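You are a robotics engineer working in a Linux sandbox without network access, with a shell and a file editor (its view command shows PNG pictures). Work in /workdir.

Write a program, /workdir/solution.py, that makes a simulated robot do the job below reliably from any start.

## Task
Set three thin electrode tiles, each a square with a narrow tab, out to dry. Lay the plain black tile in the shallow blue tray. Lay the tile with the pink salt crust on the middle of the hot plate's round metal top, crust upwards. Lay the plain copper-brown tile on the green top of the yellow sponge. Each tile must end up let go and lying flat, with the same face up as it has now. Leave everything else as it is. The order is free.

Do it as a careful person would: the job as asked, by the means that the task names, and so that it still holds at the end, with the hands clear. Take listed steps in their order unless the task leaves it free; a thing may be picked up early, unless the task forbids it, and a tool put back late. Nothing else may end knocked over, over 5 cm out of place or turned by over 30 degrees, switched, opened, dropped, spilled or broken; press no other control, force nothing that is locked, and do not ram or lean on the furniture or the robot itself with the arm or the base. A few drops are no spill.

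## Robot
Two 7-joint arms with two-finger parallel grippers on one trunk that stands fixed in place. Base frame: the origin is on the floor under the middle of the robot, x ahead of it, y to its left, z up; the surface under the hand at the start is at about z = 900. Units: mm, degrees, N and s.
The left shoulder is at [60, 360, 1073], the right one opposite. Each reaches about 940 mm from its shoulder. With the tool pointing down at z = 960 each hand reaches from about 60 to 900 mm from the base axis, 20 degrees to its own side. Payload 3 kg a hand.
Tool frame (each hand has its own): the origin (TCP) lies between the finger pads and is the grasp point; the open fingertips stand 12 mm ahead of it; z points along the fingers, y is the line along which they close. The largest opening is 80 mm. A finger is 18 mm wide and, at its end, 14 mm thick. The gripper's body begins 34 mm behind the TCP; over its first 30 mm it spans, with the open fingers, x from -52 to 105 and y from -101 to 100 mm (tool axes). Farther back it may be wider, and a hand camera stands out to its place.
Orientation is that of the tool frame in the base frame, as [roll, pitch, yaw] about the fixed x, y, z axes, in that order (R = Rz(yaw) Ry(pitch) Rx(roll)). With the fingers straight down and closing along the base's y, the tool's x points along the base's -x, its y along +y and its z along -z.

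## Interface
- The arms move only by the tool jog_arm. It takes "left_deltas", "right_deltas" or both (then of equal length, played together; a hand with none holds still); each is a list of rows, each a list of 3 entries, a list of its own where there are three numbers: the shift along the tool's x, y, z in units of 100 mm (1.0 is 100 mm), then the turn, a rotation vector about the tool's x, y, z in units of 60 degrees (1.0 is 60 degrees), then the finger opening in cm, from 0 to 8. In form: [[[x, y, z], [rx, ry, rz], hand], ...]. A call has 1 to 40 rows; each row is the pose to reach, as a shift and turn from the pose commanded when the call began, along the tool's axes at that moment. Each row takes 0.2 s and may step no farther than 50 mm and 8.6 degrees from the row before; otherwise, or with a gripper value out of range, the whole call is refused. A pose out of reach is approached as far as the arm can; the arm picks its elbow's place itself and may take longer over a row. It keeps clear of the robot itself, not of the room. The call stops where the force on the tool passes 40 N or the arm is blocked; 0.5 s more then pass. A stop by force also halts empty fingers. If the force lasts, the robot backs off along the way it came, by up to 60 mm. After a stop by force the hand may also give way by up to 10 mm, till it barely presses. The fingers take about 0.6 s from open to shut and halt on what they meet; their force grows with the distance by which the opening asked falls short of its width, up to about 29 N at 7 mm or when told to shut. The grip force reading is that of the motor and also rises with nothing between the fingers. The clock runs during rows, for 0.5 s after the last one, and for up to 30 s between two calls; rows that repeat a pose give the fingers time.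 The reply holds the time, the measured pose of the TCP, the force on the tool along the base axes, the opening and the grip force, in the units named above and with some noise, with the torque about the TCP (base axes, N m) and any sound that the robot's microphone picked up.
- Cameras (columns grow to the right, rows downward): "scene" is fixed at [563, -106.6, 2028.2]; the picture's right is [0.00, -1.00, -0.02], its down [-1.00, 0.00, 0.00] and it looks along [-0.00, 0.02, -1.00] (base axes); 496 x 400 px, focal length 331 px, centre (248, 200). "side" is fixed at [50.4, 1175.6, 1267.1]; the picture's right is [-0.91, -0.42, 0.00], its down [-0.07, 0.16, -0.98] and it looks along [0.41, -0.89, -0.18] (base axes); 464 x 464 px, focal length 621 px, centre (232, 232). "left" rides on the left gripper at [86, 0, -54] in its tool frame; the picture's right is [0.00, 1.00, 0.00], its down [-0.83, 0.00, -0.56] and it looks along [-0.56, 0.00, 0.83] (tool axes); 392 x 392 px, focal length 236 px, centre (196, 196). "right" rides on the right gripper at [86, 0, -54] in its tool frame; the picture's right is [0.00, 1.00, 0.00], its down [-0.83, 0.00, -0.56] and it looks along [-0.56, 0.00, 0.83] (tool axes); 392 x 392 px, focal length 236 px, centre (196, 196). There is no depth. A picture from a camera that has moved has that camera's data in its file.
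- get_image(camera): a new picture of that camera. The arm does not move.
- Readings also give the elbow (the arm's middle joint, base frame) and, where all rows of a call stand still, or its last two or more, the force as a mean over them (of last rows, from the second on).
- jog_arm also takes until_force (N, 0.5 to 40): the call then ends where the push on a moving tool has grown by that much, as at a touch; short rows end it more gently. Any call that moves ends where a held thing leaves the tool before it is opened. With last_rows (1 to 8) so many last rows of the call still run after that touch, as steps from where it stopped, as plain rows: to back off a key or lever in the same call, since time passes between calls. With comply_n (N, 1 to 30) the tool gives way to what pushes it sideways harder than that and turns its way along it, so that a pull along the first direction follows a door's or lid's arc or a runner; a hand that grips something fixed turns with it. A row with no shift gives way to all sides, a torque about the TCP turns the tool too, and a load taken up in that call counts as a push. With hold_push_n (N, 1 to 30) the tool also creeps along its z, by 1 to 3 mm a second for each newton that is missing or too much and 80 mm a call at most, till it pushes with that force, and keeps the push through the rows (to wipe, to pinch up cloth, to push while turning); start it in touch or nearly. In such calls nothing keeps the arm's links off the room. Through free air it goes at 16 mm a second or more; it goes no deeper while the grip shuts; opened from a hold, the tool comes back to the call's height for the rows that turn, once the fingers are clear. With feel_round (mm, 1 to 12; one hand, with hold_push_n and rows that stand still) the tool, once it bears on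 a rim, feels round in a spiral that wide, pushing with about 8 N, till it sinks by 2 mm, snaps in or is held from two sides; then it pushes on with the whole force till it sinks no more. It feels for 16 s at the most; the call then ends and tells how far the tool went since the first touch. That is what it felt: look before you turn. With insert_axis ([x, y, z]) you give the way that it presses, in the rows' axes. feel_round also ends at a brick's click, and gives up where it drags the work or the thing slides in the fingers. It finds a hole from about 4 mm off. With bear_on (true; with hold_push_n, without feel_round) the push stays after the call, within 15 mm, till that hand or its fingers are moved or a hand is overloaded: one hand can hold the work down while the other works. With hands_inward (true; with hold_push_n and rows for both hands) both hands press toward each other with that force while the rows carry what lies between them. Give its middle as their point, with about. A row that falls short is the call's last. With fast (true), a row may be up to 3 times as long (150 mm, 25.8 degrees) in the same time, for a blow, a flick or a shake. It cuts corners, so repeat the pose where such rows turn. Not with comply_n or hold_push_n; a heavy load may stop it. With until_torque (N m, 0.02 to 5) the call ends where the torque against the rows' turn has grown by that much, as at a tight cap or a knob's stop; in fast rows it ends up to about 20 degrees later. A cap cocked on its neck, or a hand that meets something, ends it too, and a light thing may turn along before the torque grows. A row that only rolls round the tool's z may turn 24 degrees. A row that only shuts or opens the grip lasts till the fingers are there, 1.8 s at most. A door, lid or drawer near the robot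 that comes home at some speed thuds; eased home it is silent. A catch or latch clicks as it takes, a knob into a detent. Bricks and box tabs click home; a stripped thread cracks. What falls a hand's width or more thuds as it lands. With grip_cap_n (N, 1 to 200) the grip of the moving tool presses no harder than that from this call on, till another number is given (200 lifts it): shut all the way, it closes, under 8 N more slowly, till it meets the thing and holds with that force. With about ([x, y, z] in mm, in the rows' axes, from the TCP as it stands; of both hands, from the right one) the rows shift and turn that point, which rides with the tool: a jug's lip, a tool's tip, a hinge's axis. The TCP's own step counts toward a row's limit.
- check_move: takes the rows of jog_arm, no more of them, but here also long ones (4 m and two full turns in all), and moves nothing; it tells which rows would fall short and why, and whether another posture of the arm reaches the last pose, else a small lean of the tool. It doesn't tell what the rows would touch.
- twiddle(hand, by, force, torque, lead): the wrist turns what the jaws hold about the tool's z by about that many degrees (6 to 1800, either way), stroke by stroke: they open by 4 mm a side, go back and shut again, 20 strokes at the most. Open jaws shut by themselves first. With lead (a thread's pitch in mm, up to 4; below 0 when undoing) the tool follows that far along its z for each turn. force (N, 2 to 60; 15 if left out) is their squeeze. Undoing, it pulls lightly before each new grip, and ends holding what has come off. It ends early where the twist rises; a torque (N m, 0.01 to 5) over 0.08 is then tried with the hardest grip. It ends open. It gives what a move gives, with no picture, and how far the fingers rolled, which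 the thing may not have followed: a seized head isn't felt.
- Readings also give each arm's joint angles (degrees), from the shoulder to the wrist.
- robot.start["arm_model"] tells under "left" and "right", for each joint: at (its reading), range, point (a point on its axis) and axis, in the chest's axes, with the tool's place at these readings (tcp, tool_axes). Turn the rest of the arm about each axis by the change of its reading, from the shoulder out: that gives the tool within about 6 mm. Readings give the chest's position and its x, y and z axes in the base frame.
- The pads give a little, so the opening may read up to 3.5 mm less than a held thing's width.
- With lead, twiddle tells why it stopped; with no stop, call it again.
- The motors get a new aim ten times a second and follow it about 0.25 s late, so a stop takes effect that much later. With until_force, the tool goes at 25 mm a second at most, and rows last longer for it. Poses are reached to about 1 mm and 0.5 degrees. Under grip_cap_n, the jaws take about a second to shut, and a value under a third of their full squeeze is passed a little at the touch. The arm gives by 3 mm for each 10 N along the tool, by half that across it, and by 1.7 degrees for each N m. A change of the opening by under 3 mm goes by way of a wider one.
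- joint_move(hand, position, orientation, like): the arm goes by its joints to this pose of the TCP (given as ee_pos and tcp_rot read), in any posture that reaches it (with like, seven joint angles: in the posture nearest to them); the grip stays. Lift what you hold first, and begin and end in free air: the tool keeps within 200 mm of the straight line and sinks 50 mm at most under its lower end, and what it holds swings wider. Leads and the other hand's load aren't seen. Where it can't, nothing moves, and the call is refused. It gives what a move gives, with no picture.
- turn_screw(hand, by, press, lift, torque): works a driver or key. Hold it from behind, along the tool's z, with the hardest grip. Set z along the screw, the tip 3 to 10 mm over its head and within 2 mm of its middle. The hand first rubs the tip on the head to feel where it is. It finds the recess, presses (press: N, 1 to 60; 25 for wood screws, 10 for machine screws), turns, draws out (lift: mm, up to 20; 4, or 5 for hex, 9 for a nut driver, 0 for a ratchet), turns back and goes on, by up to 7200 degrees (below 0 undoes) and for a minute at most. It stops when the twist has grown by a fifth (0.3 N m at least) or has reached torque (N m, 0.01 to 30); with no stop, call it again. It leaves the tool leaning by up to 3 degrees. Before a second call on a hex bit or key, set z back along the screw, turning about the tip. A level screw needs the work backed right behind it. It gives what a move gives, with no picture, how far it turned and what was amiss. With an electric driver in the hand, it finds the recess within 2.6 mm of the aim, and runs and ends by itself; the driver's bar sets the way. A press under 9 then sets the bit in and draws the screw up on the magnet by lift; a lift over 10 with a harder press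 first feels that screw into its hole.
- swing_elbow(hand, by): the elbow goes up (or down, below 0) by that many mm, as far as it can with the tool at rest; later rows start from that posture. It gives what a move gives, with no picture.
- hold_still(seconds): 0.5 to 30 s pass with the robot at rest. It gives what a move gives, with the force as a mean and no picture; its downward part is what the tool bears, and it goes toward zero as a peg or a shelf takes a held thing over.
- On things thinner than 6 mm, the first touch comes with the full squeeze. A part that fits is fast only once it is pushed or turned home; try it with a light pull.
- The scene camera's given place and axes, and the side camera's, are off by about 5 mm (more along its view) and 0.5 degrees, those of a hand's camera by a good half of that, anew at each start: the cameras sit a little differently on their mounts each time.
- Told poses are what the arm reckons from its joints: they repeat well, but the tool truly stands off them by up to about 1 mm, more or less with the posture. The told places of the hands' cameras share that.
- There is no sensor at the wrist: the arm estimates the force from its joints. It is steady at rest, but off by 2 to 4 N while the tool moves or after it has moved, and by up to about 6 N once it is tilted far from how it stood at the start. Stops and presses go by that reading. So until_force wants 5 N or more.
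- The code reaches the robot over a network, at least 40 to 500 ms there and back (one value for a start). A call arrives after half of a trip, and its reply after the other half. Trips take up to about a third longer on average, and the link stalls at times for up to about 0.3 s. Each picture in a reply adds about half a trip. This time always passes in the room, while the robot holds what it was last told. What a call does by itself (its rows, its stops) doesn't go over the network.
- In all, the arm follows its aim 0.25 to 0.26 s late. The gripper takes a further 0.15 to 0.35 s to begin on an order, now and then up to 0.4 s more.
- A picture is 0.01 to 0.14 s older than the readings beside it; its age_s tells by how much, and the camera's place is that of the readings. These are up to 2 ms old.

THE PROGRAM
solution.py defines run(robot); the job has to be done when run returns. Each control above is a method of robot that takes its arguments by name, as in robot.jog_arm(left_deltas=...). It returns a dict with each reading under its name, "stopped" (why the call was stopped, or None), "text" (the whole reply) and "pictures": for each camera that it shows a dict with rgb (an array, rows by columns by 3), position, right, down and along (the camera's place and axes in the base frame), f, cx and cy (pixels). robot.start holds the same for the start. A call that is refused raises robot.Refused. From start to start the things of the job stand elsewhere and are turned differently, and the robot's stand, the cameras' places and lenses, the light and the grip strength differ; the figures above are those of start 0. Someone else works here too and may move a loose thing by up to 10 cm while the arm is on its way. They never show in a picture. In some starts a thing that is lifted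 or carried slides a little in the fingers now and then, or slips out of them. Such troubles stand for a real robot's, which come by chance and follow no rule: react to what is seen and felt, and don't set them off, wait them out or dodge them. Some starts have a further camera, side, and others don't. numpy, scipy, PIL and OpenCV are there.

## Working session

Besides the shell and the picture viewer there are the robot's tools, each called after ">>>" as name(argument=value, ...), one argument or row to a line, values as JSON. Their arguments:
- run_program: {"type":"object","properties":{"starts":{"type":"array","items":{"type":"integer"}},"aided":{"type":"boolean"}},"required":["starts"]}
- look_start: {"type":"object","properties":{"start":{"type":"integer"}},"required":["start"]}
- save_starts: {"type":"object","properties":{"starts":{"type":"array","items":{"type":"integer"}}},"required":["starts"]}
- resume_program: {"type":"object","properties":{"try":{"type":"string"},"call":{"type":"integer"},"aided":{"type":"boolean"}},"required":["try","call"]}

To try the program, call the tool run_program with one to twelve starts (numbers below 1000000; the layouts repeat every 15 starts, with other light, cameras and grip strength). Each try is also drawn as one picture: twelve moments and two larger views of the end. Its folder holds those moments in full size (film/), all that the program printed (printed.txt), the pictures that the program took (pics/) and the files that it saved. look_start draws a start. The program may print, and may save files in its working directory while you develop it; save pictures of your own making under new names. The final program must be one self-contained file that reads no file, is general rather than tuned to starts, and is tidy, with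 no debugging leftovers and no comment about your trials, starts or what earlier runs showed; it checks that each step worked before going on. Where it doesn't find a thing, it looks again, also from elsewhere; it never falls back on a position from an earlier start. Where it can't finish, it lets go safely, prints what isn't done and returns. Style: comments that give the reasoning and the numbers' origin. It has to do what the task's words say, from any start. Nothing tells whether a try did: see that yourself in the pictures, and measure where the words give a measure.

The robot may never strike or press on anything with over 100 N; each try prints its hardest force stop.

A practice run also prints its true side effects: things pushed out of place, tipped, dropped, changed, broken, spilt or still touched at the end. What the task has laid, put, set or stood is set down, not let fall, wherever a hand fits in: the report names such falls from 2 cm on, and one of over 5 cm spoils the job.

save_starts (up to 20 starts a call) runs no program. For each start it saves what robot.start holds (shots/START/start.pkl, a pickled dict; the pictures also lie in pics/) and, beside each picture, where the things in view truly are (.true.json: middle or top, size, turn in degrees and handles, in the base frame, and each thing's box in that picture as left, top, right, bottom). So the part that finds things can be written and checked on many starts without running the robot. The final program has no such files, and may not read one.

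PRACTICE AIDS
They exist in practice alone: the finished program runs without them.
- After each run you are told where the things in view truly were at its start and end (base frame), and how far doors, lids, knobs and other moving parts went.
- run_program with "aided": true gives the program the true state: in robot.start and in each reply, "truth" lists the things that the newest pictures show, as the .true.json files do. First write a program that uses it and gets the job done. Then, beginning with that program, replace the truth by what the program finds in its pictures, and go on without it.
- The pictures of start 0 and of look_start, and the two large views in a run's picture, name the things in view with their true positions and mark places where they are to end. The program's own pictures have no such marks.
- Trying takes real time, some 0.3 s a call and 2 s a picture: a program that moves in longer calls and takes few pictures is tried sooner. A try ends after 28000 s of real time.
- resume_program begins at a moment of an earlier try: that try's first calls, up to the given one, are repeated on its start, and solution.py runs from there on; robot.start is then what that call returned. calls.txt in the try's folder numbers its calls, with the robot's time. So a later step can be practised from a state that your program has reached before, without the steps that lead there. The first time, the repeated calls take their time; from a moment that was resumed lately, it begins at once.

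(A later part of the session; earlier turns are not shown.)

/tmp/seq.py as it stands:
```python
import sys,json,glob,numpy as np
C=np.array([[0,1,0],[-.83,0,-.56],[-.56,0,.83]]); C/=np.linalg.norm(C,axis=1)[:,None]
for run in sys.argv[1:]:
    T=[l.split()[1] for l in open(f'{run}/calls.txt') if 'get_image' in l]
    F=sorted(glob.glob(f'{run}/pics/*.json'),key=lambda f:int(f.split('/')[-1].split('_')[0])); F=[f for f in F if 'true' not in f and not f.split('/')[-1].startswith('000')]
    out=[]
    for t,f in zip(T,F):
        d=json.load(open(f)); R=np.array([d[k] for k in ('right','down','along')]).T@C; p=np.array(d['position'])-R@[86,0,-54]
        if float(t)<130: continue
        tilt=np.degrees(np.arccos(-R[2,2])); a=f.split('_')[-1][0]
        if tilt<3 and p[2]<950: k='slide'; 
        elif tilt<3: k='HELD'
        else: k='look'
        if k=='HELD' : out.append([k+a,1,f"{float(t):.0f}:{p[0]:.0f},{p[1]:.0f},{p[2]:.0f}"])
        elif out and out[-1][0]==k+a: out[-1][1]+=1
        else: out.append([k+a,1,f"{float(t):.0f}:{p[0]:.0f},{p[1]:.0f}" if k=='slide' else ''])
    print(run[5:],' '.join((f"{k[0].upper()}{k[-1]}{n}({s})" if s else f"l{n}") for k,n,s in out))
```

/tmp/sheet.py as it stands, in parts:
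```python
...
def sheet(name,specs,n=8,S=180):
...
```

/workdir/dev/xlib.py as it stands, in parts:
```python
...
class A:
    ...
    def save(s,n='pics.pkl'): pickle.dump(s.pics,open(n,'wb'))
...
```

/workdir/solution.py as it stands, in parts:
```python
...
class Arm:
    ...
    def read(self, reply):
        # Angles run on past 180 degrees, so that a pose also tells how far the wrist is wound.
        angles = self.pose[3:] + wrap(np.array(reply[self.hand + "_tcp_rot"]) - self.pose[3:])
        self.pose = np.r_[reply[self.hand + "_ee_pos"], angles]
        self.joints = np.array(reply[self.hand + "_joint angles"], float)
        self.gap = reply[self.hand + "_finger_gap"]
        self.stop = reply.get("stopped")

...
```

```bash
cd /workdir; for d in runs/041_*; do echo "== $d $(wc -c < $d/printed.txt)"; done; python /tmp/seq.py runs/041_* 2>/dev/null
python - <<'P'
from PIL import Image
import glob
last=[Image.open(sorted(glob.glob(f'/workdir/runs/041_start{s}/film/*.png'))[-1]).convert('RGB') for s in (134,141,151,149,156)]
W=Image.new('RGB',(496*3,400*2))
for i,l in enumerate(last): W.paste(l.crop((72,0,568,400)),((i%3)*496,(i//3)*400))
W.save('/tmp/ends041.png')
P
```

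```text
== runs/041_start134 0
== runs/041_start141 0
== runs/041_start149 0
== runs/041_start151 0
== runs/041_start156 0
041_start134 l10 Sl7(229:368,-43) Hl1(277:317,-315,986) l3 Hr1(357:390,216,963) Hr1(359:392,217,963) Sr2(366:377,233) l1 l1 Sl1(409:447,179) l3 Sl2(434:367,124) l1 Sl2(456:303,85) l1 Sl1(485:227,40) l1 Sl2(507:240,45) l2 Sl1(524:171,45) l4 Hr1(601:345,263,965) Sr2(609:361,248) Hr1(613:395,212,958) l10 Sl1(883:678,90) Hl1(902:402,228,964) l3 l3 l6
041_start141 l10 l4 Hl1(225:277,51,959) Sl2(241:285,-246) l2 Sl1(256:231,-45) l1 Hr1(296:373,-425,987) l4 l1 Sl2(359:276,28) l1 Sl5(378:546,-17) l1 Sl7(425:424,-65) l2 Sl1(503:282,-115) l4 Hl1(547:586,297,1032) l3 l3 l4 Hl1(788:292,-19,963) l3 l3 l6
041_start149 l10 Sl2(237:368,-44) l1 Sl1(251:264,-47) l2 Sl1(270:170,-56) Hl1(289:316,-317,985) l3 Hr1(368:392,214,964) l3 Sl5(418:543,183) l1 Sl1(480:418,100) l1 Sl1(490:298,37) l2 Sl2(518:279,42) l2 Sl4(547:232,39) l18 Sl1(905:736,75) l4 Hl1(973:341,172,964) l13 Sl1(1083:303,38) Hl1(1103:320,145,963) l3 l3 l6
041_start151 l10 l1 Sl1(239:234,-134) l2 Sl2(247:228,-42) Sr1(273:170,-43) Hr1(292:345,-355,985) l3 l1 Sl2(361:461,72) l1 Sl3(383:377,57) l2 Sl1(410:227,34) l1 Sl3(430:246,34) l1 Sl1(446:171,38) Hl1(468:584,399,1032) l3 l13 l4 l2 l3 l3 l6
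041_start156 l10 l1 Hl1(234:270,-13,964) Sl2(243:273,24) Hl1(247:270,53,959) Sl4(263:282,-244) l1 l1 Hr1(320:364,-429,985) Hr1(323:360,-421,1046) l6 Hr1(391:270,-15,958) l1 Sl2(432:453,-26) l1 Sl2(457:388,-72) l1 Sl4(482:336,-111) l2 Sl1(528:269,-109) l1 Sl2(533:224,-105) l1 Sl2(557:225,-105) l1 l3 l3 Sl1(674:315,-100) l1 Sl1(685:226,-99) l1 Sl5(702:244,-102) Hl1(748:582,301,1034) l3 l2 Sr1(898:815,-115) l3 Sl1(966:329,-172) l3 l8 l3 l6
```

View /workdir/runs/041_start149/film.png

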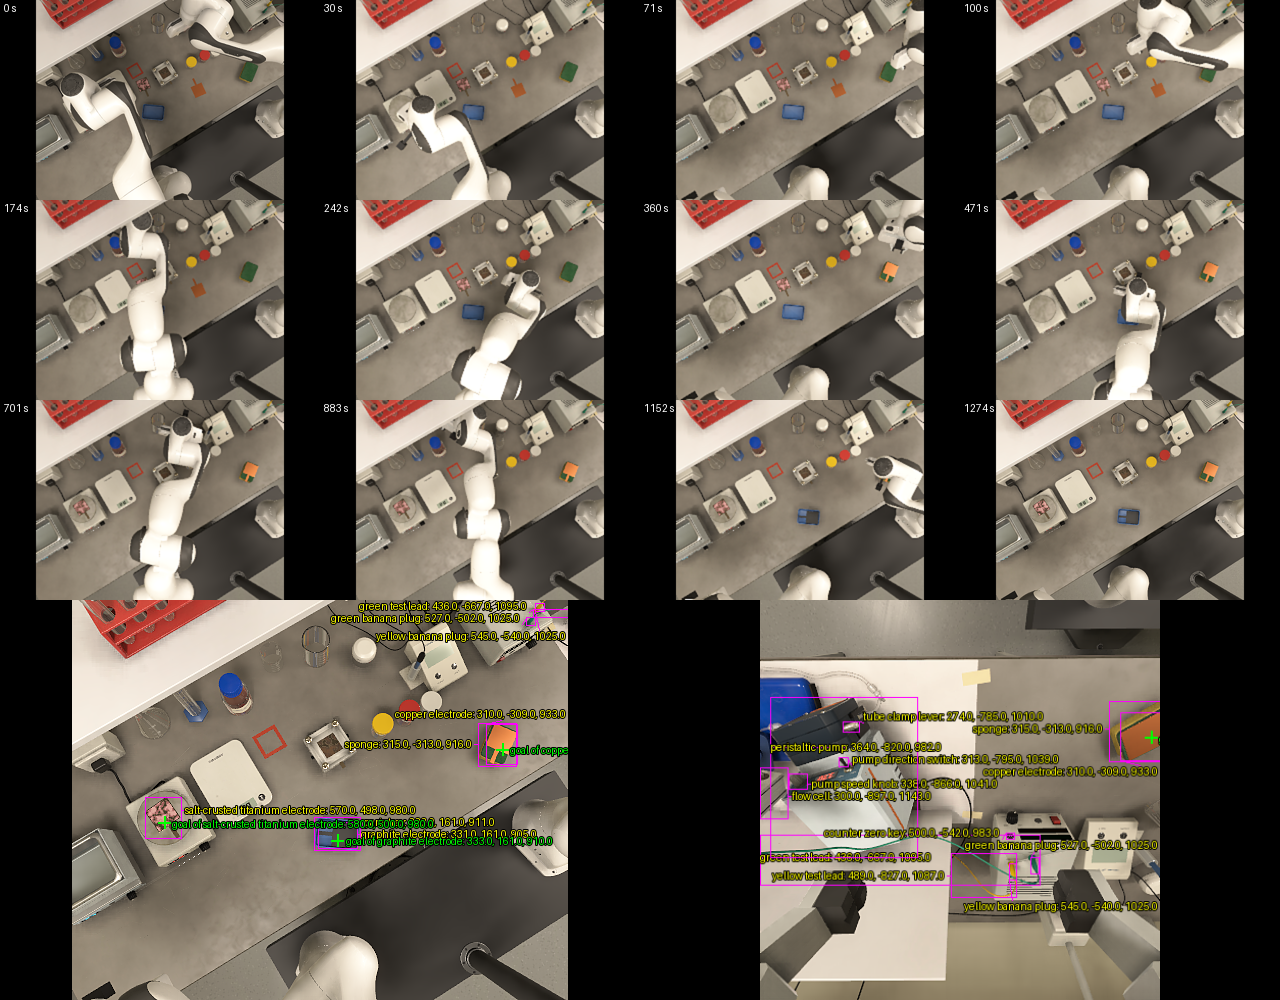

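View /tmp/ends041.png

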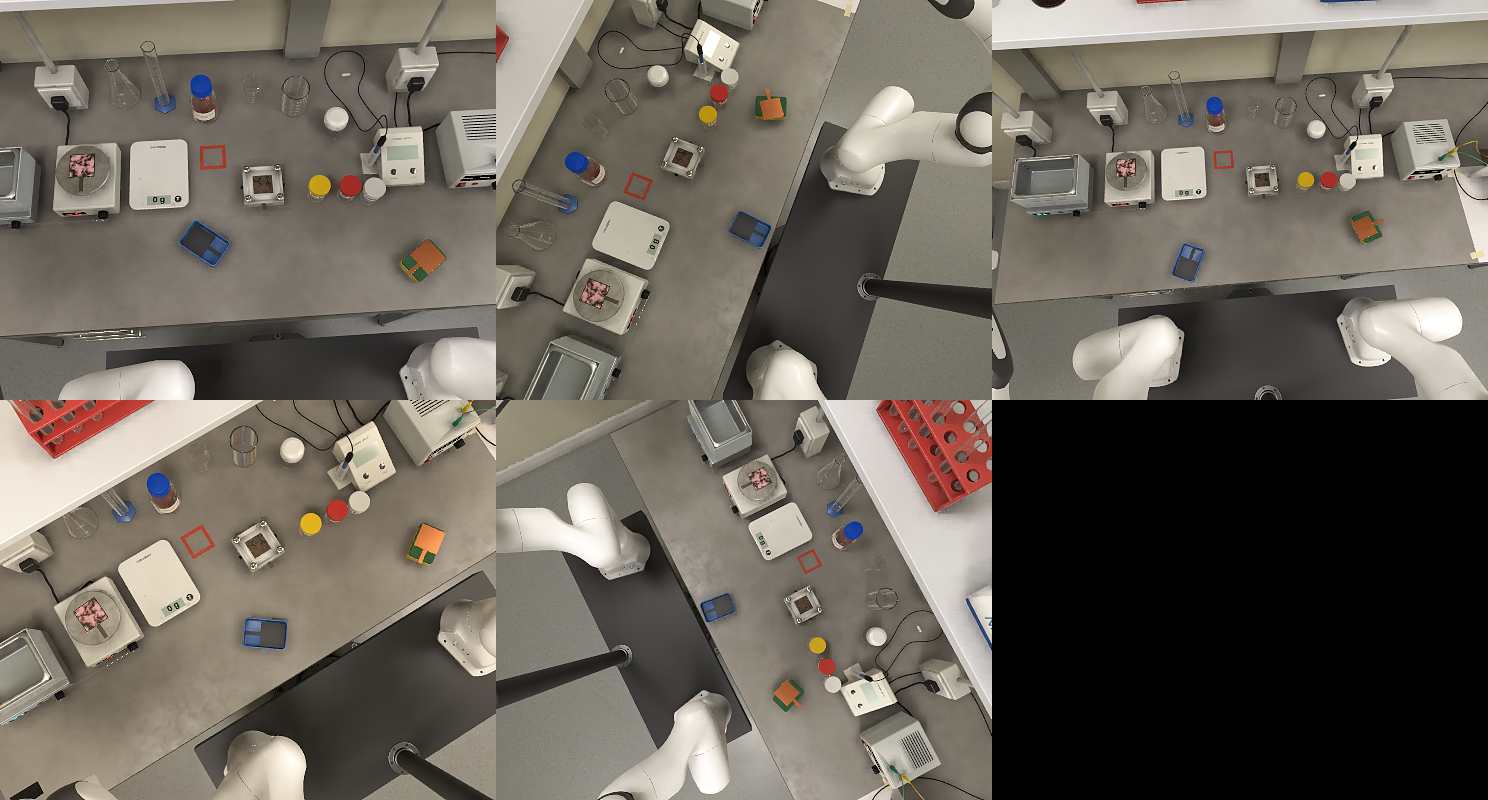

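```bash
cd /workdir; python - <<'P'
exec(open('/tmp/sheet.py').read().split("sheet('/tmp/sl1")[0])
sheet('/tmp/s149.png',[('041_start149',365),('041_start149',970)],n=6,S=240)
P
awk '$2>=350 && $2<=385' runs/041_start149/calls.txt
md5sum solution.py runs/041_start156/solution.py; awk 'length>120' solution.py | wc -l; grep -nE "open\(|pickle|truth|np\.load|imwrite|\.save\(" solution.py; grep -niE "start [0-9]+|trial|debug|earlier run" solution.py; grep -n "print(" solution.py; sed -n 1,40p solution.py
```

```text
169 360.5 s jog_arm
170 360.9 s check_move
171 367.3 s jog_arm
172 367.5 s get_image
173 368.4 s check_move
174 373.7 s jog_arm
175 378.7 s jog_arm
176 380.4 s jog_arm
177 380.7 s check_move
034921d4976f59e1bfed78ea11ac18a1  solution.py
034921d4976f59e1bfed78ea11ac18a1  runs/041_start156/solution.py
0
872:def footprint(corners, pose, margin=0):
904:                heights[footprint(thing.corners, pose, 8 + 0.6 * thing.height)] = 0
905:                taken |= footprint(thing.corners, pose)
909:            heights[footprint(PLATE.corners, poses[PLATE])] = PLATE.height
917:            disc = footprint((radius + 3) * RING, foot)
948:        room.set_heights(self.heights * ~footprint(vessel.corners, self.vessels[vessel], 16))
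954:        room.set_heights(np.maximum(self.heights, footprint(85 * RING, levelled(pose)) * (pose[2] - BENCH + 20)))
997:                heights[footprint(thing.corners, pose)] = 99
1765:            if footprint(target.corners, self.poses[target])[cell]:
2047:            print(f"Not done: {what}; {why}.")
"""Lay three electrode tiles out to dry: black in the tray, salt on the hot plate, copper on the sponge.

1. Both hand cameras sweep over the bench. The pictures give the poses of the tiles and their targets, and a map of
   everything else, of which hands and forearms are then kept clear.
2. The copper and the salt tile are 1 mm thick, too thin to be pinched off the bench. A hand presses on each and
   slides it to the bench's front edge till its tab sticks out, and there the tab is gripped.
3. The black tile is 3 mm thick and is gripped by its tab where it lies. Where the hand has no room for that, the
   tile is first dragged out with a fingertip or lifted out by its sides.
4. A tile is carried low, lowered onto its target and let go. New pictures tell whether it lies well; if it doesn't,
   or has slipped out on the way, it is fetched again from wherever it has got to.
5. A tray or a beaker that had to make way is put back.

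Units are mm, degrees and N. A pose is [x, y, z, roll, pitch, yaw]. A thing's own frame lies in the middle of its top;
a tile's lies in the middle of its square, with x along the tab. A "hold" is the hand's pose in a thing's frame. The
"worth" of a plan is its least clearance in mm, less a little for its effort.
"""
from contextlib import suppress
from copy import copy
from dataclasses import dataclass
from itertools import combinations, product

import cv2
import numpy as np
from scipy import ndimage
from scipy.optimize import least_squares
from scipy.sparse.csgraph import dijkstra
from scipy.spatial import cKDTree
from scipy.spatial.transform import Rotation

BENCH = 900.0    # the height of the bench, as the robot's description gives it
HANDS = ("left", "right")
CHANCE = np.random.default_rng(0)


# ---- Poses and searches --------------------------------------------------------------------------------------------

def unit(v):
    return v / np.linalg.norm(v, axis=-1, keepdims=True)
```

View /tmp/s149.png

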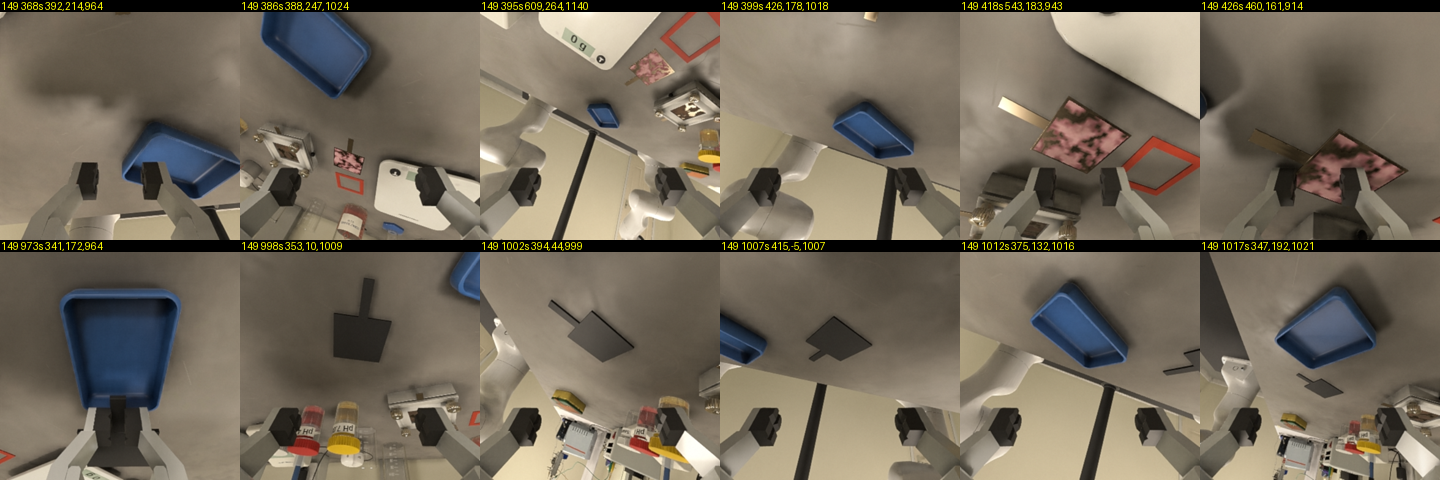

